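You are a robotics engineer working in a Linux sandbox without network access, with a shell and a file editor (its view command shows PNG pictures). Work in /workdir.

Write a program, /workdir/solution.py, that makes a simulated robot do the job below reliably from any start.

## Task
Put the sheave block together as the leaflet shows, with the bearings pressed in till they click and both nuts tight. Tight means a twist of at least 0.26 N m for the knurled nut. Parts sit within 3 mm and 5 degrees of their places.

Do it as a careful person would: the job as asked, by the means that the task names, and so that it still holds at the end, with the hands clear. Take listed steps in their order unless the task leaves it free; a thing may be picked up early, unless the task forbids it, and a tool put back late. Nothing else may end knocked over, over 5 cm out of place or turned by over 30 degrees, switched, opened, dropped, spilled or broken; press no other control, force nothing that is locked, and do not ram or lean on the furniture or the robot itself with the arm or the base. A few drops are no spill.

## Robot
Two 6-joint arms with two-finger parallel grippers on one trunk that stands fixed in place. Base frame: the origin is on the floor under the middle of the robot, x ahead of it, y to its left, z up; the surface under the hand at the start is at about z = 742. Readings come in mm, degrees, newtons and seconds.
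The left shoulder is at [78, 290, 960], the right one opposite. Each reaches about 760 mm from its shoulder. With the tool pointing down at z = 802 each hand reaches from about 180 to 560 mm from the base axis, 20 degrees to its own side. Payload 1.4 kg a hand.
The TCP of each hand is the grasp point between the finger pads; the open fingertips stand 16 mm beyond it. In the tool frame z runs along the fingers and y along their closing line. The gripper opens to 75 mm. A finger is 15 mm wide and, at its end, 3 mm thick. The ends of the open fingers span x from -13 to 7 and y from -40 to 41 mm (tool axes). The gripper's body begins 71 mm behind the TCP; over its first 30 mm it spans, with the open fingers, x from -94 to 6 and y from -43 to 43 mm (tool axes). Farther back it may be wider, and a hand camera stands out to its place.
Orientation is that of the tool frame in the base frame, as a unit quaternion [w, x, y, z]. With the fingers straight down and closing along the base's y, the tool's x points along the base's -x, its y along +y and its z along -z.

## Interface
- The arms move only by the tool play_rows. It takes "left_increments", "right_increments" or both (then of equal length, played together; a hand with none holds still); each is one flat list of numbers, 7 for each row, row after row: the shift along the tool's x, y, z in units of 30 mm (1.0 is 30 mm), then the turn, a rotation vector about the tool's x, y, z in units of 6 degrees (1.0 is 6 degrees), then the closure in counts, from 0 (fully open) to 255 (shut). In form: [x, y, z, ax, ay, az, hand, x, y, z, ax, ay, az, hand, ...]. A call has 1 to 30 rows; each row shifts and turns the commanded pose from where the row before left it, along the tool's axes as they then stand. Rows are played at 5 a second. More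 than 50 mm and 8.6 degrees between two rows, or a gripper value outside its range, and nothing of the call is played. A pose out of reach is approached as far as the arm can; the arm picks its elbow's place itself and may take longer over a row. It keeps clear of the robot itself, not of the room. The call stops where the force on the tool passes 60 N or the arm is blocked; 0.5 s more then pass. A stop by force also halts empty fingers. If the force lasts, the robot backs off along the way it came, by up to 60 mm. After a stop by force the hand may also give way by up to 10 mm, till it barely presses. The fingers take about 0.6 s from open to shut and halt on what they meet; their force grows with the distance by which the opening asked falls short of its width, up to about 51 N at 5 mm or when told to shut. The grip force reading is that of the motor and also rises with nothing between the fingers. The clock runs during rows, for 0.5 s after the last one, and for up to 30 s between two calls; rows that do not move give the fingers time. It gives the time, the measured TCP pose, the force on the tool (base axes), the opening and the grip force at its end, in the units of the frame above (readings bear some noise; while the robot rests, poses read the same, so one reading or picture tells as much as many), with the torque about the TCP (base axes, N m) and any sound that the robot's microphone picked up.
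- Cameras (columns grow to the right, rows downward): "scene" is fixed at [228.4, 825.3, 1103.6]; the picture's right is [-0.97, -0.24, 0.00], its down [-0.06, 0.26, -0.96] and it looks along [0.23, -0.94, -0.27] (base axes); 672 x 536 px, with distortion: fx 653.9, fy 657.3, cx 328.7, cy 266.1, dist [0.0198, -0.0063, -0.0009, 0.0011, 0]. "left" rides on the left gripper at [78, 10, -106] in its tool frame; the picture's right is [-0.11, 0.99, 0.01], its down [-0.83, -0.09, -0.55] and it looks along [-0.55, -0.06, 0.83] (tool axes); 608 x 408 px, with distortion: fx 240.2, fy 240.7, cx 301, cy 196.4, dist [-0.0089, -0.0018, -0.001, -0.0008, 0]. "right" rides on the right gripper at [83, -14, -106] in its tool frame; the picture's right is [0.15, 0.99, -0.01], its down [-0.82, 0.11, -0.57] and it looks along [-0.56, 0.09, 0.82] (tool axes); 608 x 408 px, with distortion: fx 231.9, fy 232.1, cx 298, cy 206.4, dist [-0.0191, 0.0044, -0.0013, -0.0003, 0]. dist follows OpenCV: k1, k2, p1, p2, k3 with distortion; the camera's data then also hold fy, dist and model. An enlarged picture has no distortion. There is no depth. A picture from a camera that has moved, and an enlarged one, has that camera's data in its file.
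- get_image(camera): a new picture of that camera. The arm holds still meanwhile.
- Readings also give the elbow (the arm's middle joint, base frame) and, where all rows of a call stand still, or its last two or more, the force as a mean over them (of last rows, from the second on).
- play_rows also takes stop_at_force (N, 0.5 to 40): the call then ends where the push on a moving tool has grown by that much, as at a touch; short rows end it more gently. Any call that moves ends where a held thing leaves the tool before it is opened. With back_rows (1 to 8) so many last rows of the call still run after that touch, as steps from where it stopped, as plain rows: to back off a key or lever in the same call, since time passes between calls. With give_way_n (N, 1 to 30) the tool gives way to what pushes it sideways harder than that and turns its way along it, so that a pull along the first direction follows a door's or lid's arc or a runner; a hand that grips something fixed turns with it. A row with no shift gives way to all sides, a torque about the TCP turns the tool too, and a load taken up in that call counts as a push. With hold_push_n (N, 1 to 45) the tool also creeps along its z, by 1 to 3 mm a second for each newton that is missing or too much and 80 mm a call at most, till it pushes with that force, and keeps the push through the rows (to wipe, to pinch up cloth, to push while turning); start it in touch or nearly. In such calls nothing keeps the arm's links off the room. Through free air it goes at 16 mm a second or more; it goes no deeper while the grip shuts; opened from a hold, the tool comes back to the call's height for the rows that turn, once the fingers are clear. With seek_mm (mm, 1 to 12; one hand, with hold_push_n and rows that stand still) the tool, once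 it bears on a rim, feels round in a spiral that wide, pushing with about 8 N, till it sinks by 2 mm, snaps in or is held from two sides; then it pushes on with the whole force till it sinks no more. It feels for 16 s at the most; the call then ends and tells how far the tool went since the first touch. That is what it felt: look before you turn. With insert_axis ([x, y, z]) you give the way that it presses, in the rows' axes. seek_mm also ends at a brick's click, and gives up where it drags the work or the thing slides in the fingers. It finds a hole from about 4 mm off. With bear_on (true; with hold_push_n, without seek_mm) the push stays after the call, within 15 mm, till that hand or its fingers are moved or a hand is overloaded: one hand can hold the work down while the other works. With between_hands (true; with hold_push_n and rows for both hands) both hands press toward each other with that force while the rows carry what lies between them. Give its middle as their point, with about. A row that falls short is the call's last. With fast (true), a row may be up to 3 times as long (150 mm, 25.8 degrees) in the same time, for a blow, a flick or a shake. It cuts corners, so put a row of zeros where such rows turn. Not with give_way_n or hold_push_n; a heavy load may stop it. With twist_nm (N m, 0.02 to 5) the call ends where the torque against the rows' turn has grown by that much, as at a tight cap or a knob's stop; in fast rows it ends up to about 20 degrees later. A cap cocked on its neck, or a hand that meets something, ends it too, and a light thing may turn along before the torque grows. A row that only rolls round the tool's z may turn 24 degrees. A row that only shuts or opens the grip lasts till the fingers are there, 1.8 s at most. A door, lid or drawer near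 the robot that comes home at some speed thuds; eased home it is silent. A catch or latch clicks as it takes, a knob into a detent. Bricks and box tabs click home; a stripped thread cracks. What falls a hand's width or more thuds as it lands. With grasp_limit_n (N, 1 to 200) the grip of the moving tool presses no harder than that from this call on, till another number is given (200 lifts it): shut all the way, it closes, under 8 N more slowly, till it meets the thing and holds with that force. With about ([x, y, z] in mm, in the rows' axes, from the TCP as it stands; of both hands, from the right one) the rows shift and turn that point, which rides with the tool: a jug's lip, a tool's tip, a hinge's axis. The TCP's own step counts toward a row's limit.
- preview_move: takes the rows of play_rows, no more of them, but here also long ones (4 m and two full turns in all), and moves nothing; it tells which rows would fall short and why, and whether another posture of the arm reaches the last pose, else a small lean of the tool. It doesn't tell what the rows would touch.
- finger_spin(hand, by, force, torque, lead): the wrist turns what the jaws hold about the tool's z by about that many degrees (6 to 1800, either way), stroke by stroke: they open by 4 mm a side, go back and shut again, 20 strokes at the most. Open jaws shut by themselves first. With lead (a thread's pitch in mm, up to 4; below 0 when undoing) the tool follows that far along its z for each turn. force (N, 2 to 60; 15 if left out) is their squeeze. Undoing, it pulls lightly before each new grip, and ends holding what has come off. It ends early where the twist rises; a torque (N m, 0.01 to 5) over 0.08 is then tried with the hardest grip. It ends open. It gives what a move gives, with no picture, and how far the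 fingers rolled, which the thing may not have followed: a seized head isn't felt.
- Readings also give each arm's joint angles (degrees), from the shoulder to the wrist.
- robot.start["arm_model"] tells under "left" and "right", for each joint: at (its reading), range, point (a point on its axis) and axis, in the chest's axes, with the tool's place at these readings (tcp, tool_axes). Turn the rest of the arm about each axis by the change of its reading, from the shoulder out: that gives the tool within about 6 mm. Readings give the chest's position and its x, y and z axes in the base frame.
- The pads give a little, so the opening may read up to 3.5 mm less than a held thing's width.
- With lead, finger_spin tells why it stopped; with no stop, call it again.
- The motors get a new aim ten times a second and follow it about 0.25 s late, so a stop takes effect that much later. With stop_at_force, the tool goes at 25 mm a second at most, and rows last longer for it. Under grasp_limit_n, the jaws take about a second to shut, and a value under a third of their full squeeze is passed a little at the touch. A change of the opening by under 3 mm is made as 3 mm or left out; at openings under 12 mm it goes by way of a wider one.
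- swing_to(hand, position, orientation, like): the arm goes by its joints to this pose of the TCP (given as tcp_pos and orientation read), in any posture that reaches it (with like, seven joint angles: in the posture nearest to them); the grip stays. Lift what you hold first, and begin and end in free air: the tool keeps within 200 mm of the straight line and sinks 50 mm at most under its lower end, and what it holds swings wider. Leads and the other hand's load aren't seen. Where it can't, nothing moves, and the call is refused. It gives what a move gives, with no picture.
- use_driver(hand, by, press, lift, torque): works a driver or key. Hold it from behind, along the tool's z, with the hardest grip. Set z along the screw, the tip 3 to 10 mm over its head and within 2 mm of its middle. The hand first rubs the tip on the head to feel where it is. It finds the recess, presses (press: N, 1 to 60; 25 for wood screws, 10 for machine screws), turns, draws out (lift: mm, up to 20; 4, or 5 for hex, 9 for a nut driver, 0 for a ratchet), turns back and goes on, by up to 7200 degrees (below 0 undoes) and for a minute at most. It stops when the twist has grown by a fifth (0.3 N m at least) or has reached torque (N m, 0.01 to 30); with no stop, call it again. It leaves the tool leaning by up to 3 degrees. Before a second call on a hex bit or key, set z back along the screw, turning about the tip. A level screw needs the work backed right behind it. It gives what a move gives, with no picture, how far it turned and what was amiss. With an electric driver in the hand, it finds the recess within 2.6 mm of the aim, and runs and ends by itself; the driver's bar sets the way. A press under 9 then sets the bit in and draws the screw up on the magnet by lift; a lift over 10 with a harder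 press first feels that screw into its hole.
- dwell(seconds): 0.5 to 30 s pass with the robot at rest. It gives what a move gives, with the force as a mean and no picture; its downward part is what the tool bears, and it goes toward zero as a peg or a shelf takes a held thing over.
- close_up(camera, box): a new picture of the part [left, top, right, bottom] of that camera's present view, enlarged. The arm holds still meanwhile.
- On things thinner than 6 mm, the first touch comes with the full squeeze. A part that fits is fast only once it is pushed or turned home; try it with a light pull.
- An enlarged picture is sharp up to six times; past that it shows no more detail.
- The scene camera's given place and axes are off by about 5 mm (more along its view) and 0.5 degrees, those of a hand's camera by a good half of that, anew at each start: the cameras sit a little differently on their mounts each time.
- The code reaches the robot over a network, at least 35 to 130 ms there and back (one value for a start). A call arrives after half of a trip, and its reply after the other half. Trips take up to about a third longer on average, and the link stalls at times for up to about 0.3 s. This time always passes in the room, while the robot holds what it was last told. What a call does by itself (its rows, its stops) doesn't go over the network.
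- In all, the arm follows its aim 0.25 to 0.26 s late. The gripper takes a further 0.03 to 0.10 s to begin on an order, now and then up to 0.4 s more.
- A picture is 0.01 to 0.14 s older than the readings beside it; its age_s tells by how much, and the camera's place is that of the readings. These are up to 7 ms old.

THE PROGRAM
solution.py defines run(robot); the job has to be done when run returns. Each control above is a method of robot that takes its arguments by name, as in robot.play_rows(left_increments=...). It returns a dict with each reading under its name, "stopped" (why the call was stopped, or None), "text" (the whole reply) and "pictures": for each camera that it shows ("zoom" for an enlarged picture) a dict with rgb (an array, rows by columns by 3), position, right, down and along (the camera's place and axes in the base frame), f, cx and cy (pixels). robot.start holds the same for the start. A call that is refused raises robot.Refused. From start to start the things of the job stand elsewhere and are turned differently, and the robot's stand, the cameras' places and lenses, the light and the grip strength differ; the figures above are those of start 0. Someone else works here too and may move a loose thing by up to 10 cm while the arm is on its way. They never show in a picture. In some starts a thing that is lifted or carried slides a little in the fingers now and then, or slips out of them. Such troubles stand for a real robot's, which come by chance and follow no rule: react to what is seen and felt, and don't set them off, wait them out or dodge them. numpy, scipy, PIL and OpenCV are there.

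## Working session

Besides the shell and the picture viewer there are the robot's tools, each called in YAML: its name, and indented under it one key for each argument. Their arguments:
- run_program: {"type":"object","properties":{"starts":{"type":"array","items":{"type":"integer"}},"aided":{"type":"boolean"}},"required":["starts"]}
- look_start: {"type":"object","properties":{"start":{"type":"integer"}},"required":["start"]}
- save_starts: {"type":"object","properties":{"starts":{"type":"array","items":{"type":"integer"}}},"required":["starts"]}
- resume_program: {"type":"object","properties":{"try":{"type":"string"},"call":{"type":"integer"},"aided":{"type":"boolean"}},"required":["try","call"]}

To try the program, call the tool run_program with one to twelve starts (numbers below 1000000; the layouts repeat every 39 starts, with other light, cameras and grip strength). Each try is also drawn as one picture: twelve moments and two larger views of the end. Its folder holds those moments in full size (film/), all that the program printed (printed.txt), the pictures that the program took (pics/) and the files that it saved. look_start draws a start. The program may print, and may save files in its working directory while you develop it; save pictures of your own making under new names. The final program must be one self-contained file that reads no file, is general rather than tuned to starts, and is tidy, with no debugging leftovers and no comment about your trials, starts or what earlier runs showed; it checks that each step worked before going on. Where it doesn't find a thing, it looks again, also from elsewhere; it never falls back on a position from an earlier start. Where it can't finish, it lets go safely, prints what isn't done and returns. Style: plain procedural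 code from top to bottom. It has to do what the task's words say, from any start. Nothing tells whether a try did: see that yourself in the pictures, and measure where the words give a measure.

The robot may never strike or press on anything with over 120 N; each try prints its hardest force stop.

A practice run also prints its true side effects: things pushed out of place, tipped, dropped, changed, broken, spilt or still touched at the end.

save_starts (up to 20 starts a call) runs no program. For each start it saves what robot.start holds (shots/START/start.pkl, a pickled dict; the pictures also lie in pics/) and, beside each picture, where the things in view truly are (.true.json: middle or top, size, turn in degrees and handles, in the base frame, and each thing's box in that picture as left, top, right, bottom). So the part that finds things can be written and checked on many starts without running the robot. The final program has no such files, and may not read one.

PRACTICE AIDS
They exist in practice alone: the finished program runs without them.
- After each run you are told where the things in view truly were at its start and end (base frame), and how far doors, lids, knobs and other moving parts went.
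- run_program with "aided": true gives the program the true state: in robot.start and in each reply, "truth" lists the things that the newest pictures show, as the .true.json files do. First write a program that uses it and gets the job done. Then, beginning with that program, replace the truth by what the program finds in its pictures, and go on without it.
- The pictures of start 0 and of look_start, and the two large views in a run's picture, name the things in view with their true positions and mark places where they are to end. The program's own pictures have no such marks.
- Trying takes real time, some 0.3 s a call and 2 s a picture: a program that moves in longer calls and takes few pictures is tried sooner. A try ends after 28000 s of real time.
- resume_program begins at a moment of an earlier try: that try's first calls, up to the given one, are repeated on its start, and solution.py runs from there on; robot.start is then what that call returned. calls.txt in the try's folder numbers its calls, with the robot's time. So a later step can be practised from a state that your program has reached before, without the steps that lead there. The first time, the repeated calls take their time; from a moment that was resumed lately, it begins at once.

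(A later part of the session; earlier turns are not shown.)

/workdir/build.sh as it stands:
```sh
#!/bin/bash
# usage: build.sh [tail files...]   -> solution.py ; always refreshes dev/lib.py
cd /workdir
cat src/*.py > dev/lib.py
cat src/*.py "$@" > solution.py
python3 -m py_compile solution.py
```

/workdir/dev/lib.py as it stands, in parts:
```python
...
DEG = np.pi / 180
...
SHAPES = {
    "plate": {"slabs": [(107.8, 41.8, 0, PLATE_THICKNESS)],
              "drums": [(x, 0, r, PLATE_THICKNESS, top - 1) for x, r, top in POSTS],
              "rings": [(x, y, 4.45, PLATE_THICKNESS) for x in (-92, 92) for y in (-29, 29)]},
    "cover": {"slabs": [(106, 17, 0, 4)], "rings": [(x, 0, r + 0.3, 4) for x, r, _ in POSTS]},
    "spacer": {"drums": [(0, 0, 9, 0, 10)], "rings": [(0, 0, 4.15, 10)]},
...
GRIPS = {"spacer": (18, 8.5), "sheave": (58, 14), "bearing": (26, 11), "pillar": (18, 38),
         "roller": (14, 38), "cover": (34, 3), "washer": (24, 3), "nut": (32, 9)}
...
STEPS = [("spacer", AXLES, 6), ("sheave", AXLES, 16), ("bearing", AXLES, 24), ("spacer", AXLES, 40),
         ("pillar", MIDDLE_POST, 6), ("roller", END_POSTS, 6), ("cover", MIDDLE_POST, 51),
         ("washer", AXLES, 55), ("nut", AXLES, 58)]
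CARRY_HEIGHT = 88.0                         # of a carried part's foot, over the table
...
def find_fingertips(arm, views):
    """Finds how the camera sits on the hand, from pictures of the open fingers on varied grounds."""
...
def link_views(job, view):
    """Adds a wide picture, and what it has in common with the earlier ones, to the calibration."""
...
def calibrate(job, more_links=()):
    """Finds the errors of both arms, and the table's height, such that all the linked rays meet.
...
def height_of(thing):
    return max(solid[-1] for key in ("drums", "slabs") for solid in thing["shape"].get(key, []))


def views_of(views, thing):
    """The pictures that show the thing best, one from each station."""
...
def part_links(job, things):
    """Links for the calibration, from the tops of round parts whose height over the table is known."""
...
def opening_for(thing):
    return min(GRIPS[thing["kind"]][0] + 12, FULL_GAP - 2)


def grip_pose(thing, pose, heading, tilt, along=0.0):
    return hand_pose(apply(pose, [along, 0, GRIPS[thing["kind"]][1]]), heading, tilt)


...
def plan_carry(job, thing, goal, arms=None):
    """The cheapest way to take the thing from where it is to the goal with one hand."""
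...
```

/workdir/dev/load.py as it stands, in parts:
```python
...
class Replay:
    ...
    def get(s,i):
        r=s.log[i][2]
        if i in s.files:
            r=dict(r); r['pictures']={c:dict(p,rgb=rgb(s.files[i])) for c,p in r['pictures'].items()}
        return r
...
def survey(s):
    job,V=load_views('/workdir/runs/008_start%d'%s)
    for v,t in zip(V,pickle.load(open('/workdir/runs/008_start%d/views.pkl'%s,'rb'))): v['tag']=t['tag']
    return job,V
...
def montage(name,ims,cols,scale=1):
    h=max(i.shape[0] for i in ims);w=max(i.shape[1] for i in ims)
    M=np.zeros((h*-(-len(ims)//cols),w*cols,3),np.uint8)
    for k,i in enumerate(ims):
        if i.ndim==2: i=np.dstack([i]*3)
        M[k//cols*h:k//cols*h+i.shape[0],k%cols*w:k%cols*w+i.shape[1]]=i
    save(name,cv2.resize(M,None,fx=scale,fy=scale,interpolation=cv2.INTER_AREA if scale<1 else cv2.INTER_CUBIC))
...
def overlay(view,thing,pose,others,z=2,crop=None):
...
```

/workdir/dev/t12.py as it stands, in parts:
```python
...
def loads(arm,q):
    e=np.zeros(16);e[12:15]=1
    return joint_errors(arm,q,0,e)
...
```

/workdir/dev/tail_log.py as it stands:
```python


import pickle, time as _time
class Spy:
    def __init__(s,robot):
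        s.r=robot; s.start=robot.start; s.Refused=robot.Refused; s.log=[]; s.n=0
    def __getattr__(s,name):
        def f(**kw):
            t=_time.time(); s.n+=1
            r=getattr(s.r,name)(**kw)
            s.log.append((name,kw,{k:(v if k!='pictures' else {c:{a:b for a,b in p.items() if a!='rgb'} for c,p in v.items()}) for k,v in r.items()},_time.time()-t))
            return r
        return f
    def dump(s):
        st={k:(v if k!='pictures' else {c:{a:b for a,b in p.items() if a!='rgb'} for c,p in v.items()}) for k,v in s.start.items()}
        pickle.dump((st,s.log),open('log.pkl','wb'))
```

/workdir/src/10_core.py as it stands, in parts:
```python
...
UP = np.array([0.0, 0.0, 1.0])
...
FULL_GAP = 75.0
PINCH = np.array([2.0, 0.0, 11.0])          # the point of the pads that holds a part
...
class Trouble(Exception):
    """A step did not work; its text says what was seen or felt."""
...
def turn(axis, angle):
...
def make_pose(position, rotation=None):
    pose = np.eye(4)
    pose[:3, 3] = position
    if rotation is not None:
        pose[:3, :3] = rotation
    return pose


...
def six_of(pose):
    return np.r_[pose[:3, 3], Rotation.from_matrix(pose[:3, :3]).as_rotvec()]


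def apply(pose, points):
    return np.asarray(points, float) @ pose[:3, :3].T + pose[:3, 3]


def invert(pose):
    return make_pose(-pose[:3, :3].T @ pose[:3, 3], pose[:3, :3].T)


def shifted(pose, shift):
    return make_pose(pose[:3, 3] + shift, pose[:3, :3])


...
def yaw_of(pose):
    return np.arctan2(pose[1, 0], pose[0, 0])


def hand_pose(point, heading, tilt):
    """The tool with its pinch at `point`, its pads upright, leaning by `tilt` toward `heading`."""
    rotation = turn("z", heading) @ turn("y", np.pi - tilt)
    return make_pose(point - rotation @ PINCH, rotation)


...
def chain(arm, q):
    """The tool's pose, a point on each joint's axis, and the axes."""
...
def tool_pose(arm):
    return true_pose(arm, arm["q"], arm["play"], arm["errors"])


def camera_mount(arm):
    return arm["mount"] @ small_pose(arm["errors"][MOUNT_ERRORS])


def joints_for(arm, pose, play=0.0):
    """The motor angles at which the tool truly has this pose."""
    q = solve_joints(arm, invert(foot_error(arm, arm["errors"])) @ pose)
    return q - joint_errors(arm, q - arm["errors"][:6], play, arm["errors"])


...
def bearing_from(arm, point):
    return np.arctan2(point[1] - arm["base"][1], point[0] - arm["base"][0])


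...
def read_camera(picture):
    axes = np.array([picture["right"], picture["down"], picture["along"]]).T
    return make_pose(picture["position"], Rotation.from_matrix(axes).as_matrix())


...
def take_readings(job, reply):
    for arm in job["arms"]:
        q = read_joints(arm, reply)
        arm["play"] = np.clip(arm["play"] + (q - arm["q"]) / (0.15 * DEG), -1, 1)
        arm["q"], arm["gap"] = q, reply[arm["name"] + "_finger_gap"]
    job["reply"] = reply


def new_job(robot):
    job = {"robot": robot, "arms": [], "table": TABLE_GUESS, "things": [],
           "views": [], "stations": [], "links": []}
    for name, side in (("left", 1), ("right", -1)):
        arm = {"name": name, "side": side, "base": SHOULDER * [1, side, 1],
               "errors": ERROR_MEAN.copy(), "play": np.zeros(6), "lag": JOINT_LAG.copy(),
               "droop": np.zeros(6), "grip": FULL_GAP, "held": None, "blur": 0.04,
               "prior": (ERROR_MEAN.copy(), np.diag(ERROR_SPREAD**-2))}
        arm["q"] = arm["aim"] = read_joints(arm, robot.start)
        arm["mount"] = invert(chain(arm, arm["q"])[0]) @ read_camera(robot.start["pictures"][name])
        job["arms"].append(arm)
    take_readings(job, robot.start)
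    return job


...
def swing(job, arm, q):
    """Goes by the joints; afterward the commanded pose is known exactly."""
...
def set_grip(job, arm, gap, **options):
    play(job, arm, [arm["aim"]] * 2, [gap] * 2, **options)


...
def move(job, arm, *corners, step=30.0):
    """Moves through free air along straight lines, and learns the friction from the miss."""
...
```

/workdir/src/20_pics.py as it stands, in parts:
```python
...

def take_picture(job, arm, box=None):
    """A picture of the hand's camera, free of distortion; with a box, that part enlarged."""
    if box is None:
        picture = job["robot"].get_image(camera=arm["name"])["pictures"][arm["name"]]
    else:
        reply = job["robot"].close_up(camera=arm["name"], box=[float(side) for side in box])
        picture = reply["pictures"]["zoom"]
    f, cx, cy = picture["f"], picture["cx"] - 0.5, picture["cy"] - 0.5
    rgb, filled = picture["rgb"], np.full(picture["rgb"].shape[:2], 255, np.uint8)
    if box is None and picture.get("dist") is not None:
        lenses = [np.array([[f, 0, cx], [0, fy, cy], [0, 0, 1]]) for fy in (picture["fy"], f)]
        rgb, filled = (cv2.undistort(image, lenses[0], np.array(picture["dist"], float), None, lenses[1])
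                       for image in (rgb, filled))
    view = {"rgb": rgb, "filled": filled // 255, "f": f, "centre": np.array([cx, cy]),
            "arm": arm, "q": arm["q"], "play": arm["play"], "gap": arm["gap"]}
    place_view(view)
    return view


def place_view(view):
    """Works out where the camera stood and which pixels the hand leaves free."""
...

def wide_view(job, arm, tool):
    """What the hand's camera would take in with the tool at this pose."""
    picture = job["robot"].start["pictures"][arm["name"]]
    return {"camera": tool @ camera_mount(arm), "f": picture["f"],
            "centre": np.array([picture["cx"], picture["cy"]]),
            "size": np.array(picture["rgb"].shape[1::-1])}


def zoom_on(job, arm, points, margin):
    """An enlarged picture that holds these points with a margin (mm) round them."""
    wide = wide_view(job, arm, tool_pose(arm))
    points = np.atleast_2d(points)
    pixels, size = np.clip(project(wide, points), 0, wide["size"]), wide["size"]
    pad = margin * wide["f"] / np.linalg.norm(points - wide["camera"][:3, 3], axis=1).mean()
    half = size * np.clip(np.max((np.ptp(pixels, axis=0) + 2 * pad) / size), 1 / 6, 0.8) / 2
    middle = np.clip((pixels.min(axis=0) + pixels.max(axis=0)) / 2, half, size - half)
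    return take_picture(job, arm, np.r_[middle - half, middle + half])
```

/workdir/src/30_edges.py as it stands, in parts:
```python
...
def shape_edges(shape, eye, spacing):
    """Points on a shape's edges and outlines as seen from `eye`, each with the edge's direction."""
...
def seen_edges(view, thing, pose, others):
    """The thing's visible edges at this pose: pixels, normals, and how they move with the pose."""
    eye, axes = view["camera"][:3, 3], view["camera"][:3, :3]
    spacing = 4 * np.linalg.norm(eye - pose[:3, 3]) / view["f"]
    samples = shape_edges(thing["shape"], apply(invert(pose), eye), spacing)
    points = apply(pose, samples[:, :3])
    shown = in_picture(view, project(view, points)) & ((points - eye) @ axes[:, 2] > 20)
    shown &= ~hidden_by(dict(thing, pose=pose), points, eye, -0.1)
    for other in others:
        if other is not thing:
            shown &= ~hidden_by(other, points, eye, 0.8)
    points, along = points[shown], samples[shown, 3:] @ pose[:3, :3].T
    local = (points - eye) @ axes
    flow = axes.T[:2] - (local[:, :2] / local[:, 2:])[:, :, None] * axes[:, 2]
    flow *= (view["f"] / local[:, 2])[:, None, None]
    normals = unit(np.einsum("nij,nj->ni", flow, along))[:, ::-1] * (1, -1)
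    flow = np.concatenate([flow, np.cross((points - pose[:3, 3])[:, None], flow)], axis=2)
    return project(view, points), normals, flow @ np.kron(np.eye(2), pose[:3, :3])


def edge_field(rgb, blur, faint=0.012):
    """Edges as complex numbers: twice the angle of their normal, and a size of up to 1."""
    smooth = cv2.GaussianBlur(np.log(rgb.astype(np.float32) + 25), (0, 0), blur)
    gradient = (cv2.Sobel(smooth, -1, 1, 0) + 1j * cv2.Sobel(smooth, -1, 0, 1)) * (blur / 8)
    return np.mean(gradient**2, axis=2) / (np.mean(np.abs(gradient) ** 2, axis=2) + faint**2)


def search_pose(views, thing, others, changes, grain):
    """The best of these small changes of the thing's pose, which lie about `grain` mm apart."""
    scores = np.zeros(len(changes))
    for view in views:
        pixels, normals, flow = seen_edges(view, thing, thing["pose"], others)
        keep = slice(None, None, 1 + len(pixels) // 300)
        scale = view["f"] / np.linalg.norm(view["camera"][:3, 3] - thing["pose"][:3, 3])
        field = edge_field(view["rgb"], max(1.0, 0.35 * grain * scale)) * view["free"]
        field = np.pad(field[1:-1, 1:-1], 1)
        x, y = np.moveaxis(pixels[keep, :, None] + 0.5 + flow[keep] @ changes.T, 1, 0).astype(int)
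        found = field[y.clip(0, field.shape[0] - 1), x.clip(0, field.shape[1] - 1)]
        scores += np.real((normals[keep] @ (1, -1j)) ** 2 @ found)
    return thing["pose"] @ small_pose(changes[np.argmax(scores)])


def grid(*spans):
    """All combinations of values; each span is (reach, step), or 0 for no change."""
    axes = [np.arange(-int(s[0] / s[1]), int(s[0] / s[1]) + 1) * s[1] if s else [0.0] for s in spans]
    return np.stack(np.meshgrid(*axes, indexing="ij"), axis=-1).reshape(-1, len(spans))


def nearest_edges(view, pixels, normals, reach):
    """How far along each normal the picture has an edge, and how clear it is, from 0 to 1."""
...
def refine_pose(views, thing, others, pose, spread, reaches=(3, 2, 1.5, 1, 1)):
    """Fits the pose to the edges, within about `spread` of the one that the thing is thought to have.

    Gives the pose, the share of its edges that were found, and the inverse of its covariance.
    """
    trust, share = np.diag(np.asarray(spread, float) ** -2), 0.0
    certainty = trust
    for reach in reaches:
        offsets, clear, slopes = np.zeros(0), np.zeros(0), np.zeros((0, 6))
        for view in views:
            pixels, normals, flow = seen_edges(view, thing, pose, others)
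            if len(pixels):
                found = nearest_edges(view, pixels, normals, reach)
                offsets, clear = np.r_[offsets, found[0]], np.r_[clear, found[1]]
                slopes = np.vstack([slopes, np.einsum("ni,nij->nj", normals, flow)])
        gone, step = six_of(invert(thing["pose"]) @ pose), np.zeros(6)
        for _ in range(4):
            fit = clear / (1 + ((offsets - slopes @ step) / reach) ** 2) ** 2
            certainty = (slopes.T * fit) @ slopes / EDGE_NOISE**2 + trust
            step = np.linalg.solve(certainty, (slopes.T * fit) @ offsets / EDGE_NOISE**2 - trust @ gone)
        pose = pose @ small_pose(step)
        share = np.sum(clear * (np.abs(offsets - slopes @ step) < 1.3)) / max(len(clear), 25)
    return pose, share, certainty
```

```bash
cd /workdir && ls shots/0/pics && python3 - <<'E'
import json,glob,collections
S=collections.defaultdict(set)
for s in range(40):
    for f in glob.glob(f'shots/{s}/pics/*.true.json'):
        d=json.load(open(f)); 
        L=d if isinstance(d,list) else d.get('things',d)
        for t in L: S[t['name']].add(tuple(t['size']))
for k,v in S.items(): print(k,len(v),sorted(v)[:4])
print(L[0])
E
cat dev/t14.py; cat runs/008_start0/printed.txt | tail -3; head -5 runs/008_start0/calls.txt
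```

```text
000_left.json
000_left.png
000_left.true.json
000_right.json
000_right.png
000_right.true.json
000_scene.json
000_scene.png
000_scene.true.json
pulley wall plate 1 [(216.0, 84.0, 73.0)]
cover plate 1 [(212.0, 34.0, 4.0)]
steel pillar 1 [(18.0, 18.0, 45.0)]
brass spacer 1 [(18.0, 18.0, 10.0)]
pulley sheave 1 [(58.0, 58.0, 18.0)]
keeper roller 1 [(14.0, 14.0, 45.0)]
thick washer 1 [(24.0, 24.0, 3.0)]
flanged bearing 1 [(26.0, 26.0, 16.0)]
knurled nut 1 [(32.0, 32.0, 14.0)]
{'name': 'pulley wall plate', 'centre': [467.0, -6.0, 778.0], 'size': [216.0, 84.0, 73.0], 'yaw': -85.0, 'tilt': 0, 'foot_top_z': [742.0, 814.0], 'box': [101, 152, 245, 217]}
from load import *
for s in (0,3,4,10,20,29):
    job,V=cal(s,True); D=np.array([t['pose'][:3,3]-t['truth'][:3,3] for t in job['things']])
    print(s,np.median(D,0),1.48*np.median(abs(D-np.median(D,0)),0),abs(D-np.median(D,0)).max(0),round(min(t['share'] for t in job['things']),2))
84020 84 2 [[0.27, 0.62, 0.61, 0.46, 0.41, 0.37], [0.07, 0.07, 0.05, 0.06, 0.04, 0.03], [0.35, 0.64, 0.54, 0.63, 0.39, 0.46], [-0.01, -0.01, 0.14, 0.06, -0.04, -0.05]]
1 1.2 s swing_to
2 2.5 s swing_to
3 4.8 s play_rows
4 4.9 s get_image
5 5.0 s close_up
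```

```bash
cd /workdir && ./build.sh dev/tail_log.py dev/tail_survey.py && cat > dev/t26.py <<'E'
from load import *
import lib
ims=[]
for s in (0,3,10):
    job,V=survey(s)
    for a in job['arms']:
        vs=[v for v in V if v['tag']=='tips' and v['arm'] is a]
        orig=lib.refine_pose
        def spy(views,thing,others,pose,*r):
            out=orig(views,thing,others,pose,*r); print(s,a['name'],round(out[1],2),np.sqrt(np.diag(np.linalg.inv(out[2])))/np.r_[1,1,1,DEG,DEG,DEG],end=' ')
            ims.append(overlay(views[0],thing,out[0],[],1)); return out
        lib.refine_pose=spy
        try: find_fingertips(a,vs)
        except Trouble as e: print(e)
        lib.refine_pose=orig
        print(a['errors'][6:12]/np.r_[1,1,1,DEG,DEG,DEG])
montage('a',ims,2)
E
python3 dev/t26.py
```

```text
0 left 0.91 [0.07 0.07 0.17 0.13 0.18 0.16] [ 1.47 -3.38 -3.04  0.03 -0.02 -0.04]
0 right 0.94 [0.07 0.07 0.16 0.13 0.18 0.15] [0.68 1.48 2.74 0.04 0.03 0.01]
3 left 0.88 [0.07 0.07 0.17 0.13 0.18 0.15] [ 0.65 -2.35 -1.21  0.08 -0.02  0.05]
3 right 0.91 [0.06 0.07 0.16 0.13 0.18 0.15] [-1.26  3.14  1.04  0.04  0.03 -0.04]
10 left 0.92 [0.06 0.07 0.16 0.13 0.18 0.15] [-0.06 -1.1  -0.58  0.07  0.    0.09]
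10 right 0.95 [0.06 0.07 0.15 0.13 0.18 0.15] [ 0.43 -0.32  2.11  0.05  0.05 -0.03]
```

View /workdir/v/a.png

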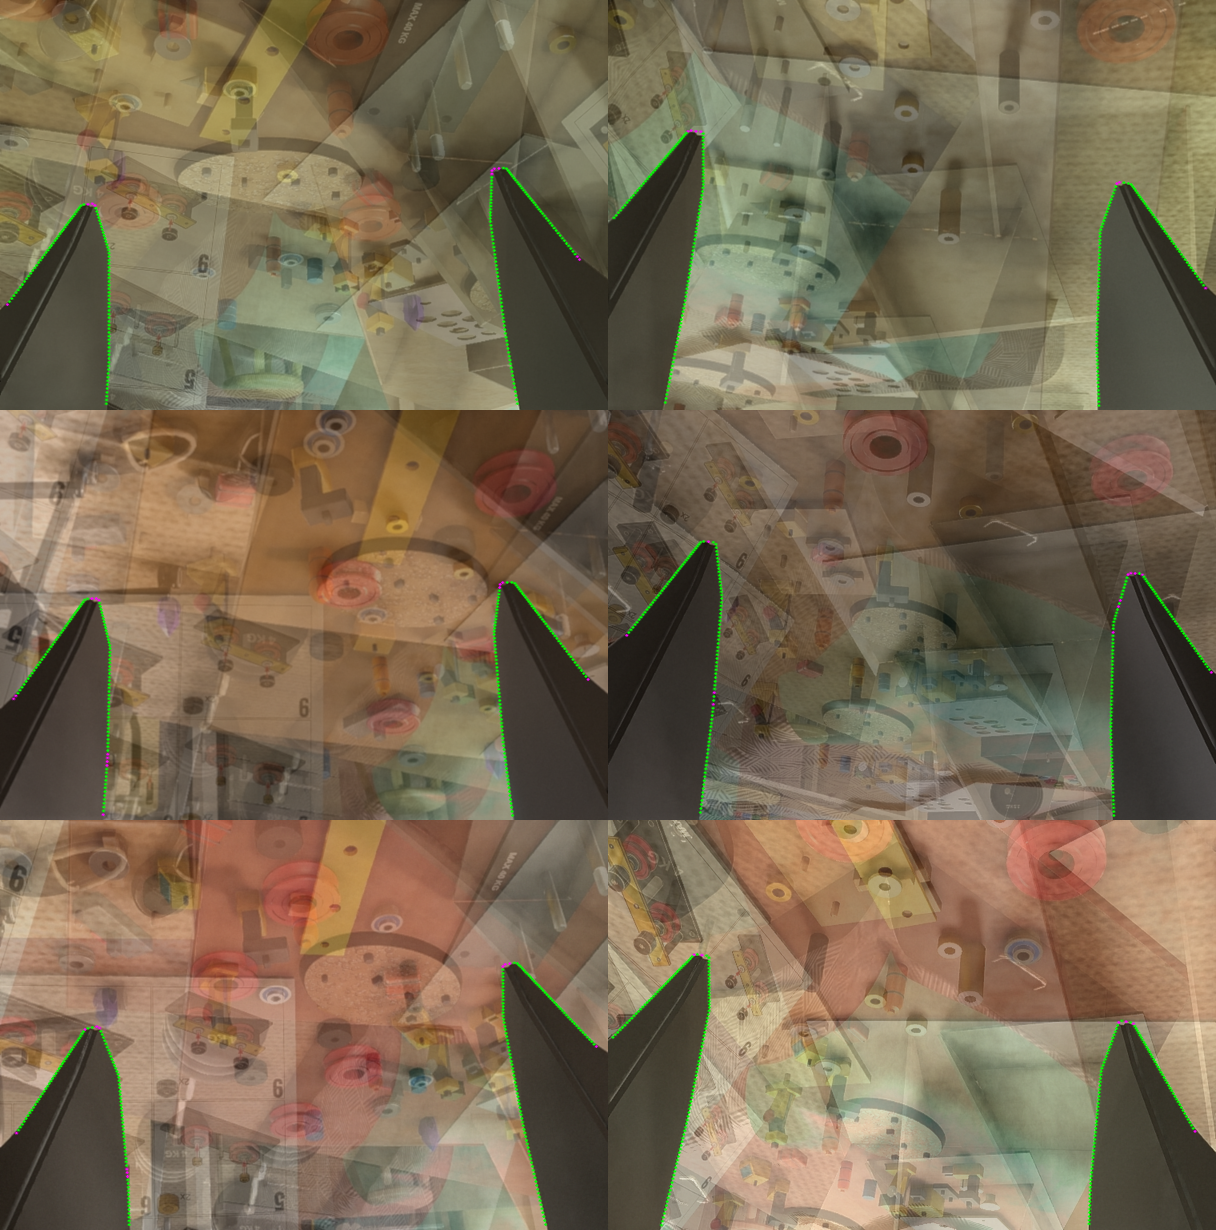

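```bash
cd /workdir && python3 - <<'E'
import re
p='src/10_core.py'; s=open(p).read()
s=s.replace('''        arm["q"], arm["gap"] = q, reply[arm["name"] + "_finger_gap"]
''','''        arm["q"], arm["gap"] = q, reply[arm["name"] + "_finger_gap"]
        if arm["held"]:
            arm["held"]["pose"] = tool_pose(arm) @ arm["hold"]
''')
s=s.replace('''"things": [],
           "views"''','''"things": [], "clutter": np.zeros((0, 3)),
           "views"''')
open(p,'w').write(s)
p='src/30_edges.py'; s=open(p).read()
s=s.replace('''                found = nearest_edges(view, pixels, normals, reach)
                offsets, clear = np.r_[offsets, found[0]], np.r_[clear, found[1]]
                slopes = np.vstack([slopes, np.einsum("ni,nij->nj", normals, flow)])''','''                coarse = max(1.0, 0.2 * scale_of(view, pose))
                found = nearest_edges(view, pixels, normals, reach * coarse)
                offsets, clear = np.r_[offsets, found[0] / coarse], np.r_[clear, found[1]]
                slopes = np.vstack([slopes, np.einsum("ni,nij->nj", normals, flow) / coarse])''')
s=s.replace('''    spacing = 4 * np.linalg.norm(eye - pose[:3, 3]) / view["f"]
    samples = shape_edges(thing["shape"], apply(invert(pose), eye), spacing)''','''    samples = shape_edges(thing["shape"], apply(invert(pose), eye), 4 / scale_of(view, pose))''')
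s=s.replace('''        scale = view["f"] / np.linalg.norm(view["camera"][:3, 3] - thing["pose"][:3, 3])
        field = edge_field(view["rgb"], max(1.0, 0.35 * grain * scale)) * view["free"]''','''        blur = max(1.0, 0.35 * grain * scale_of(view, thing["pose"]))
        field = edge_field(view["rgb"], blur) * view["free"]''')
open(p,'w').write(s)
p='src/20_pics.py'; s=open(p).read()
s=s.replace('''def take_picture(''','''def scale_of(view, pose):
    """Pixels for each mm at this pose."""
    return view["f"] / max(apply(invert(view["camera"]), pose[:3, 3])[2], 50)


def take_picture(''')
s=s.replace('''    place_view(view)
    return view''','''    view["n"] = getattr(job["robot"], "n", 0)  #D
    place_view(view)
    return view''')
open(p,'w').write(s)
E
cat > src/60_hands.py <<'E'
# ---------------------------------------------------------------- looking closely
def outline_of(thing):
    return apply(thing["pose"], shape_edges(thing["shape"], (0, 999, 0), 4)[:, :3])


def look_at(job, arm, thing, reach):
    """Finds a thing that stands within `reach` of its place; tells whether it was there."""
    view = zoom_on(job, arm, outline_of(thing), reach + 4)
    turns = (reach / 100, 0.012) if "slabs" in thing["shape"] else 0
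    pose = search_pose([view], thing, job["things"], grid((reach, 1), (reach, 1), 0, 0, 0, turns), 1.2)
    lean = (0.4 if turns else 0.1) * DEG
    pose, share, certainty = refine_pose([view], thing, job["things"], pose, [20, 20, 0.7, lean, lean, 0.2],
                                 (5, 3, 2, 1.5, 1, 1))
    trace("look", job, view, thing, pose, share)  #D
    if share > 0.45:
        thing["pose"] = pose
        for other in job["things"]:
            if "seat" in other:
                other["pose"] = job["plate"]["pose"] @ other["seat"]
    return share > 0.45


def look_at_held(job, arm):
    """Finds how the held part sits between the fingers."""
    thing = arm["held"]
    view = zoom_on(job, arm, outline_of(thing), 8)
    pose = search_pose([view], thing, job["things"], grid((4, 0.5), (1, 0.5), 0, 0, 0, 0), 0.8)
    pose, share, _ = refine_pose([view], thing, job["things"], pose, [3, 1, 0.7, 0.3 * DEG, 2 * DEG, 0.01],
                                 (3, 2, 1.5, 1, 1))
    trace("held", job, view, thing, pose, share)  #D
    thing["pose"], arm["hold"] = pose, invert(tool_pose(arm)) @ pose


# ---------------------------------------------------------------- handling
def raised(job, arm, tool):
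    """The pose at or over this one where the hand and its load pass over all the parts."""
    lowest = (tool @ arm["hold"])[2, 3] if arm["held"] else apply(tool, PINCH)[2] - 8
    return shifted(tool, max(job["table"] + CARRY_HEIGHT - lowest, 0) * UP)


def travel(job, arm, goal):
    for other in job["arms"]:
        if other is not arm and not other.get("parked"):
            park(job, other)
    arm["parked"] = False
    move(job, arm, raised(job, arm, tool_pose(arm)), raised(job, arm, goal), goal)


def park(job, arm):
    bearing = arm["side"] * 50 * DEG
    spot = arm["base"] + [250 * np.cos(bearing), 250 * np.sin(bearing), 80]
    here = tool_pose(arm)
    toward = bearing_from(arm, here[:3, 3])
    between = hand_pose(arm["base"] + [270 * np.cos(toward), 270 * np.sin(toward), 40], toward, 15 * DEG)
    move(job, arm, raised(job, arm, here), between, hand_pose(spot, bearing, 20 * DEG), step=40)
    arm["parked"] = True


def pick(job, plan):
    arm, thing = plan["arm"], plan["thing"]
    width = GRIPS[thing["kind"]][0]

    def grip():
        return grip_pose(thing, thing["pose"], plan["take"], plan["tilt"], plan["along"])

    arm["grip"] = FULL_GAP
    travel(job, arm, raised(job, arm, grip()))
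    if not look_at(job, arm, thing, 6):
        raise Trouble(f"the {thing['kind']} is not where it was")
    arm["grip"] = opening_for(thing)
    move(job, arm, shifted(grip(), (height_of(thing) - GRIPS[thing["kind"]][1] + 14) * UP), step=15)
    if not look_at(job, arm, thing, 4):
        raise Trouble(f"the {thing['kind']} is not where it was")
    for _ in range(3):
        move(job, arm, grip(), step=8)
        miss = apply(tool_pose(arm), PINCH) - apply(grip(), PINCH)
        trace("at grip", turn("z", -plan["take"]) @ miss)  #D
        if np.all(abs(miss) < (1.5, 1.5, 1.5)):
            break
    set_grip(job, arm, 0, grasp_limit_n=25)
    trace("shut", arm["gap"], job["reply"][arm["name"] + "_gripper_force"])  #D
    if not width - 4 < arm["gap"] < width + 2:
        raise Trouble(f"the fingers closed to {arm['gap']} mm on the {thing['kind']}")
    pose = thing["pose"] if thing["kind"] == "cover" else make_pose(thing["pose"][:3, 3], turn("z", plan["take"]))
    arm["held"], arm["hold"] = thing, invert(tool_pose(arm)) @ pose
    arm["hold"][1, 3] = 0
    move(job, arm, raised(job, arm, tool_pose(arm)), step=15)
    look_at_held(job, arm)


def tool_over(job, arm, plan, x, height):
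    """The tool's pose with the held part's foot at this height over a post of the plate."""
    plate = job["plate"]["pose"]
    yaw = plan["put"] - yaw_of(plate)
    if arm["held"]["kind"] == "cover":
        yaw = np.pi * round((yaw + (arm["hold"][1, 1] < 0) * np.pi) / np.pi)
    return plate @ make_pose((x, 0, height), turn("z", yaw)) @ invert(arm["hold"])


def held_offset(job, arm, x):
    """Where the held part's foot is, from the foot of a post."""
    return arm["held"]["pose"][:3, 3] - apply(job["plate"]["pose"], (x, 0, 0))


E
cat > dev/tail_log.py <<'E'


import pickle, time as _time, traceback, base64, zlib
np.set_printoptions(precision=2,suppress=True,linewidth=200)
_SPY=[None]
def _strip(r): return {k:(v if k!='pictures' else {c:{a:b for a,b in p.items() if a!='rgb'} for c,p in v.items()}) for k,v in r.items()}
class Spy:
    def __init__(s,robot):
        s.r=robot; s.start=robot.start; s.Refused=robot.Refused; s.log=[]; s.n=0; s.out=open('dev.txt','w'); _SPY[0]=s; s.cks={}; s.fits=[]; s.t0=_time.time()
    def __getattr__(s,name):
        def f(**kw):
            t=_time.time(); s.n+=1
            r=getattr(s.r,name)(**kw)
            s.log.append((name,kw,_strip(r),_time.time()-t))
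            extra=[l for l in r['text'].split('\n') if any(w in l.lower() for w in ('sound','heard','click','thud','crack','stopped','slip','slid'))]
            if extra: trace('TEXT',extra)
            return r
        return f
    def dump(s):
        pickle.dump((_strip(s.start),s.log),open('log.pkl','wb')); pickle.dump(s.cks,open('cks.pkl','wb')); pickle.dump(s.fits,open('fits.pkl','wb')); s.out.flush()
def trace(tag,*a):
    s=_SPY[0]
    if len(a)>=5 and isinstance(a[0],dict) and 'arms' in a[0]:
        job,view,thing,pose,share=a[:5]
        s.fits.append(pickle.dumps(dict(tag=tag,n=view['n'],view={k:view[k] for k in('f','centre','camera','tool','gap')},thing=thing,pose=pose,share=share,things=job['things'])))
        a=(thing['kind'],'share %.2f'%share,six_of(invert(thing['pose'])@pose)/np.r_[1,1,1,DEG,DEG,DEG])+a[5:]
    print(s.n,tag,*[round(x,2) if isinstance(x,float) else x for x in a],file=s.out,flush=True)
def checkpoint(job,tag=''):
    s=_SPY[0]
    s.cks[s.n]=pickle.dumps({k:([] if k in('views','stations','links') else _strip(v) if k=='reply' else v) for k,v in job.items() if k not in('robot','maps')})
    trace('CHECKPOINT',tag,'t=%d real=%d'%(job['reply']['time'],_time.time()-s.t0))
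def restore(robot,blob,n):
    job=pickle.loads(zlib.decompress(base64.b64decode(blob))); job['robot']=robot; robot.n=n
    for t in job['things']:
        if t['kind'] in SHAPES: t['shape']=SHAPES[t['kind']]
    return job
KIND={'pulley wall plate':'plate','cover plate':'cover','brass spacer':'spacer','pulley sheave':'sheave','flanged bearing':'bearing','steel pillar':'pillar','keeper roller':'roller','thick washer':'washer','knurled nut':'nut'}
def truth_things(R):
    out={}
    for r in [R.start]+[l[2] for l in R.log]:
        for t in r.get('truth') or []:
            if t['name'] in KIND:
                k=KIND[t['name']]; out.setdefault((k,tuple(t['centre'])),dict(kind=k,shape=SHAPES[k],pose=make_pose(t['centre'][:2]+[t['foot_top_z'][0]],turn('z',t['yaw']*DEG*(k in('plate','cover'))))))
    return list(out.values())
RESUME=None
def run(robot):
    robot=Spy(robot)
    try: main(robot,restore(robot,*RESUME) if RESUME else None)
    except Exception: traceback.print_exc(limit=-3); trace('EXC',traceback.format_exc())
    robot.dump()
E
cat > dev/tail_a1.py <<'E'
LOOKOUTS=[(50,330,1045,-35,18,1),(45,400,1045,20,30,0),(25,250,1040,45,25,0),(15,290,1040,-10,15,1),(0,350,1040,-50,30,0),(-30,310,1040,15,17,1),(-10,230,1050,0,20,0)]
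def lookout(arm,b,r,z,h,t):
    b=-arm['side']*b*DEG
    return hand_pose(np.r_[arm['base'][:2]+r*np.array([np.cos(b),np.sin(b)]),z],b-arm['side']*h*DEG,t*DEG)
def aided_survey(robot):
    job=new_job(robot)
    wall=[t for t in robot.start['truth'] if 'wall' in t['name']][0]
    for arm in job['arms']: swing(job,arm,joints_for(arm,lookout(arm,*LOOKOUTS[-1][:5])))
    for arm in job['arms']:
        tips=[]
        for L in LOOKOUTS:
            move(job,arm,lookout(arm,*L[:5]),step=40); link_views(job,take_picture(job,arm))
            if L[5]:
                for x in (0,190,380):
                    for y in (0,110): job['views'].append(dict(take_picture(job,arm,[x,y,x+228,y+153]),station=len(job['stations'])-1))
            else: tips.append(zoom_on(job,arm,apply(tool_pose(arm),[[6,-45,5],[6,45,5]]),8))
        find_fingertips(arm,tips)
        c=np.array(wall['centre']);d=np.linalg.norm(c[:2]-arm['base'][:2]);b=bearing_from(arm,c)
        if d<680:
            for r,h,t,z in [(min(d-70,500),0,15,870),(min(d-30,490),70,10,870),(min(d-30,490),-70,10,870),(min(d,580),0,32,860),(330,0,15,880)]:
                move(job,arm,hand_pose(np.r_[arm['base'][:2]+r*np.array([np.cos(b),np.sin(b)]),z],b+h*DEG,t*DEG),step=40); link_views(job,take_picture(job,arm))
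        park(job,arm)
    calibrate(job)
    T=truth_things(robot)
    job['table']=[t for t in T if t['kind']=='plate'][0]['pose'][2,3]
    for t in T:
        t['truth']=t['pose']; t['rest']=t['pose'][2,3]-job['table']
        vs=views_of(job['views'],t)
        p=search_pose(vs,t,[],grid((18,3),(15,3),(12,3),0,0,0),3)
        t['pose'],t['share'],H=refine_pose(vs,t,[],p,[50,50,5,1e-4,1e-4,.05])
    calibrate(job,part_links(job,[t for t in T if t['share']>.5]))
    for t in T:
        vs=views_of(job['views'],t); t['pose'][2,3]=job['table']+t['rest']
        p=search_pose(vs,t,[],grid((12,2),(12,2),0,0,0,0),2)
        t['pose'],t['share'],H=refine_pose(vs,t,[],p,[50,50,.3,1e-4,1e-4,.05])
        trace('seed',t['kind'],t['pose'][:3,3],t['pose'][:3,3]-t['truth'][:3,3],t['share'])
    job['things']=T; job['plate']=[t for t in T if t['kind']=='plate'][0]
    return job
E
cat > dev/tail_m1.py <<'E'
def main(robot,job):
    if job is None:
        job=aided_survey(robot); job['done']=0
    todo=[(k,p,z) for k,ps,z in STEPS for p in ps]
    for kind,(x,r,top),seat in todo[job['done']:6]+todo[8:11]:
        checkpoint(job,kind)
        goal=job['plate']['pose']@make_pose((x,0,seat+10*(kind=='bearing')))
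        plan=min((plan_carry(job,t,goal) for t in job['things'] if t['kind']==kind and 'seat' not in t),key=lambda p:p['cost'])
        arm,thing=plan['arm'],plan['thing']
        trace('plan',arm['name'],plan['cost'],np.array([plan['tilt'],plan['take'],plan['put']])/DEG)
        pick(job,plan)
        travel(job,arm,tool_over(job,arm,plan,x,top+8))
        look_at(job,arm,job['plate'],5); look_at_held(job,arm)
        b=turn('z',-bearing_from(arm,goal[:3,3]))
        def st(tag): trace(tag,b@held_offset(job,arm,x)-top*UP,'F',b@job['reply'][arm['name']+'_ft_force'],'lean',b@arm['held']['pose'][:3,2]/DEG*[1,1,0])
        st('hover')
        for k in range(5):
            move(job,arm,tool_over(job,arm,plan,x,top+3),step=3); st('near')
            move(job,arm,tool_over(job,arm,plan,x,top-9),step=2); st('down')
            if held_offset(job,arm,x)[2]<top-3: break
            look_at_held(job,arm); st('seen')
            move(job,arm,tool_over(job,arm,plan,x,top-18),step=3); st('press')
            if held_offset(job,arm,x)[2]<top-3: break
            move(job,arm,tool_over(job,arm,plan,x,top+8),step=6); look_at(job,arm,job['plate'],3); look_at_held(job,arm); st('hover')
        else: raise Trouble('no')
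        z=seat+10*(kind=='bearing')
        move(job,arm,tool_over(job,arm,plan,x,z+1),step=6); st('seat'); trace('left',held_offset(job,arm,x)[2]-z)
        arm['held']=None; thing['seat']=make_pose((x,0,z))
        set_grip(job,arm,opening_for(thing))
        move(job,arm,raised(job,arm,tool_pose(arm)),step=15)
        look_at(job,arm,job['plate'],5); look_at(job,arm,thing,2)
E
python3 - <<'E'
p='/workdir/src/20_pics.py'; s=open(p).read()
s=s.replace('''    picture = job["robot"].start["pictures"][arm["name"]]
    return {"camera": tool @ camera_mount(arm), "f": picture["f"],
            "centre": np.array([picture["cx"], picture["cy"]]),
            "size": np.array(picture["rgb"].shape[1::-1])}''','''    return dict(arm["lens"], camera=tool @ camera_mount(arm))''').replace('def wide_view(job, arm, tool)','def wide_view(arm, tool)').replace('wide_view(job, arm, tool_pose','wide_view(arm, tool_pose')
open(p,'w').write(s)
p='/workdir/src/10_core.py'; s=open(p).read()
s=s.replace('''        arm["mount"] = invert(chain(arm, arm["q"])[0]) @ read_camera(robot.start["pictures"][name])
''','''        picture = robot.start["pictures"][name]
        arm["mount"] = invert(chain(arm, arm["q"])[0]) @ read_camera(picture)
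        arm["lens"] = {"f": picture["f"], "centre": np.array([picture["cx"], picture["cy"]]),
                       "size": np.array(picture["rgb"].shape[1::-1])}
''')
open(p,'w').write(s)
E
./build.sh dev/tail_log.py dev/tail_a1.py dev/tail_m1.py
```

```text
(no output)
```

run_program:
  starts: [0,20,1]
  aided: true

```text
start 0: the program ran to its end; ended at 232 s after 188 calls; force stops 0; side effects: tp bearing1 is still touched; picture: runs/013_start0/film.png
truly, at the start (base frame, mm): pulley wall plate middle [467.0, -6.0, 778.0], turned -85.0 degrees; cover plate middle [352.0, -48.0, 756.0], turned -97.0 degrees; steel pillar middle [366.0, 241.0, 765.0], turned -61.0 degrees; brass spacer middle [543.0, 3.0, 747.0], turned 37.0 degrees; brass spacer middle [378.0, 120.0, 747.0], turned -159.0 degrees; pulley sheave middle [282.0, -273.0, 751.0], turned 160.0 degrees; keeper roller middle [299.0, 81.0, 764.0], turned -18.0 degrees; thick washer middle [515.0, 295.0, 759.0], turned -133.0 degrees; brass spacer middle [405.0, -195.0, 747.0], turned 60.0 degrees; brass spacer middle [389.0, 190.0, 747.0], turned -15.0 degrees; pulley sheave middle [499.0, -243.0, 751.0], turned 178.0 degrees; keeper roller middle [441.0, 140.0, 764.0], turned 18.0 degrees; thick washer middle [500.0, 233.0, 759.0], turned -120.0 degrees; flanged bearing middle [370.0, -381.0, 750.0], turned 72.0 degrees; knurled nut middle [516.0, -169.0, 749.0], turned 35.0 degrees; flanged bearing middle [449.0, -333.0, 750.0], turned 56.0 degrees
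truly, at the end (base frame, mm): pulley wall plate middle [467.0, -6.0, 778.0], turned -85.0 degrees; cover plate middle [352.0, -48.0, 756.0], turned -97.0 degrees; steel pillar middle [366.0, 241.0, 765.0], turned -61.0 degrees; brass spacer middle [543.0, 3.0, 747.0], turned 37.0 degrees; brass spacer middle [461.0, 48.0, 753.0], turned -161.0 degrees; pulley sheave middle [472.0, -60.0, 767.0], turned -134.0 degrees; keeper roller middle [299.0, 81.0, 764.0], turned -18.0 degrees; thick washer middle [515.0, 295.0, 759.0], turned -133.0 degrees; brass spacer middle [389.0, 190.0, 747.0], turned -15.0 degrees; pulley sheave middle [461.0, 48.0, 767.0], turned -119.0 degrees; keeper roller middle [441.0, 140.0, 764.0], turned 18.0 degrees; thick washer middle [500.0, 233.0, 759.0], turned -120.0 degrees; flanged bearing middle [370.0, -381.0, 750.0], turned 72.0 degrees; knurled nut middle [516.0, -169.0, 749.0], turned 35.0 degrees; flanged bearing middle [449.0, -332.0, 750.0], turned 56.0 degrees; knurled nut middle [276.0, -36.0, 749.0], turned 1.0 degrees
Traceback (most recent call last):
  File "solution.py", line 966, in run
    try: main(robot,restore(robot,*RESUME) if RESUME else None)
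         ~~~~^^^^^^^^^^^^^^^^^^^^^^^^^^^^^^^^^^^^^^^^^^^^^^^^^^
  File "solution.py", line 1017, in main
    pick(job,plan)
    ~~~~^^^^^^^^^^
  File "solution.py", line 897, in pick
    raise Trouble(f"the fingers closed to {arm['gap']} mm on the {thing['kind']}")
<run_path>.Trouble: the fingers closed to 12.2 mm on the bearing

start 20: the program ran to its end; ended at 141 s after 127 calls; force stops 0; side effects: none; picture: runs/013_start20/film.png
truly, at the start (base frame, mm): pulley wall plate middle [502.0, -14.0, 780.0], turned -116.0 degrees; cover plate middle [337.0, -3.0, 758.0], turned -93.0 degrees; steel pillar middle [438.0, 168.0, 767.0], turned 53.0 degrees; brass spacer middle [412.0, 68.0, 749.0], turned 80.0 degrees; brass spacer middle [301.0, -285.0, 749.0], turned 82.0 degrees; pulley sheave middle [381.0, -224.0, 753.0], turned 62.0 degrees; keeper roller middle [382.0, 119.0, 766.0], turned 16.0 degrees; thick washer middle [529.0, 273.0, 761.0], turned 102.0 degrees; brass spacer middle [354.0, 255.0, 749.0], turned -50.0 degrees; brass spacer middle [363.0, 389.0, 749.0], turned -36.0 degrees; pulley sheave middle [440.0, -341.0, 753.0], turned -29.0 degrees; keeper roller middle [410.0, 261.0, 766.0], turned 25.0 degrees; thick washer middle [523.0, 218.0, 761.0], turned 95.0 degrees; flanged bearing middle [290.0, -143.0, 752.0], turned -126.0 degrees; knurled nut middle [439.0, -152.0, 751.0], turned -119.0 degrees; flanged bearing middle [354.0, -361.0, 752.0], turned 82.0 degrees
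truly, at the end (base frame, mm): pulley wall plate middle [502.0, -14.0, 780.0], turned -116.0 degrees; cover plate middle [337.0, -3.0, 758.0], turned -93.0 degrees; steel pillar middle [438.0, 168.0, 767.0], turned 53.0 degrees; brass spacer middle [525.0, 35.0, 755.0], turned 84.0 degrees; brass spacer middle [301.0, -285.0, 749.0], turned 82.0 degrees; pulley sheave middle [381.0, -224.0, 753.0], turned 62.0 degrees; keeper roller middle [382.0, 119.0, 766.0], turned 16.0 degrees; thick washer middle [529.0, 273.0, 761.0], turned 102.0 degrees; brass spacer middle [363.0, 389.0, 749.0], turned -36.0 degrees; pulley sheave middle [440.0, -341.0, 753.0], turned -29.0 degrees; keeper roller middle [410.0, 261.0, 766.0], turned 25.0 degrees; thick washer middle [523.0, 218.0, 761.0], turned 95.0 degrees; flanged bearing middle [290.0, -143.0, 752.0], turned -126.0 degrees; knurled nut middle [439.0, -152.0, 751.0], turned -119.0 degrees; flanged bearing middle [354.0, -361.0, 752.0], turned 82.0 degrees; knurled nut middle [344.0, 200.0, 751.0], turned -72.0 degrees
Traceback (most recent call last):
  File "solution.py", line 966, in run
    try: main(robot,restore(robot,*RESUME) if RESUME else None)
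         ~~~~^^^^^^^^^^^^^^^^^^^^^^^^^^^^^^^^^^^^^^^^^^^^^^^^^^
  File "solution.py", line 1017, in main
    pick(job,plan)
    ~~~~^^^^^^^^^^
  File "solution.py", line 897, in pick
    raise Trouble(f"the fingers closed to {arm['gap']} mm on the {thing['kind']}")
<run_path>.Trouble: the fingers closed to 0.0 mm on the spacer

start 1: the program ran to its end; ended at 372 s after 297 calls; force stops 0; side effects: none; picture: runs/013_start1/film.png
truly, at the start (base frame, mm): pulley wall plate middle [471.0, 54.0, 768.0], turned -92.0 degrees; cover plate middle [383.0, -41.0, 745.0], turned -89.0 degrees; steel pillar middle [556.0, 23.0, 754.0], turned 23.0 degrees; brass spacer middle [518.0, -138.0, 736.0], turned 149.0 degrees; brass spacer middle [410.0, -246.0, 736.0], turned -10.0 degrees; pulley sheave middle [327.0, -182.0, 740.0], turned -86.0 degrees; keeper roller middle [471.0, 356.0, 762.0], turned -97.0 degrees; thick washer middle [476.0, 314.0, 749.0], turned 82.0 degrees; brass spacer middle [363.0, 218.0, 736.0], turned 138.0 degrees; brass spacer middle [365.0, -354.0, 736.0], turned 11.0 degrees; pulley sheave middle [435.0, -182.0, 740.0], turned -167.0 degrees; keeper roller middle [339.0, 118.0, 754.0], turned -83.0 degrees; thick washer middle [487.0, 262.0, 749.0], turned -118.0 degrees; flanged bearing middle [391.0, 285.0, 739.0], turned -177.0 degrees; knurled nut middle [495.0, -243.0, 738.0], turned -82.0 degrees; flanged bearing middle [321.0, 282.0, 739.0], turned -92.0 degrees
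truly, at the end (base frame, mm): pulley wall plate middle [471.0, 54.0, 768.0], turned -92.0 degrees; cover plate middle [383.0, -41.0, 745.0], turned -89.0 degrees; steel pillar middle [471.0, 54.0, 760.0], turned 22.0 degrees; brass spacer middle [518.0, -138.0, 736.0], turned 149.0 degrees; brass spacer middle [410.0, -246.0, 736.0], turned -10.0 degrees; pulley sheave middle [473.0, 108.0, 756.0], turned -79.0 degrees; keeper roller middle [467.0, -40.0, 760.0], turned -158.0 degrees; thick washer middle [476.0, 314.0, 749.0], turned 82.0 degrees; brass spacer middle [473.0, 108.0, 742.0], turned 146.0 degrees; brass spacer middle [469.0, 0.0, 742.0], turned 58.0 degrees; pulley sheave middle [469.0, 0.0, 756.0], turned -133.0 degrees; keeper roller middle [474.0, 148.0, 760.0], turned -72.0 degrees; thick washer middle [487.0, 262.0, 749.0], turned -118.0 degrees; flanged bearing middle [473.0, 108.0, 766.0], turned 161.0 degrees; knurled nut middle [495.0, -243.0, 738.0], turned -82.0 degrees; flanged bearing middle [469.0, 0.0, 766.0], turned -125.0 degrees
```

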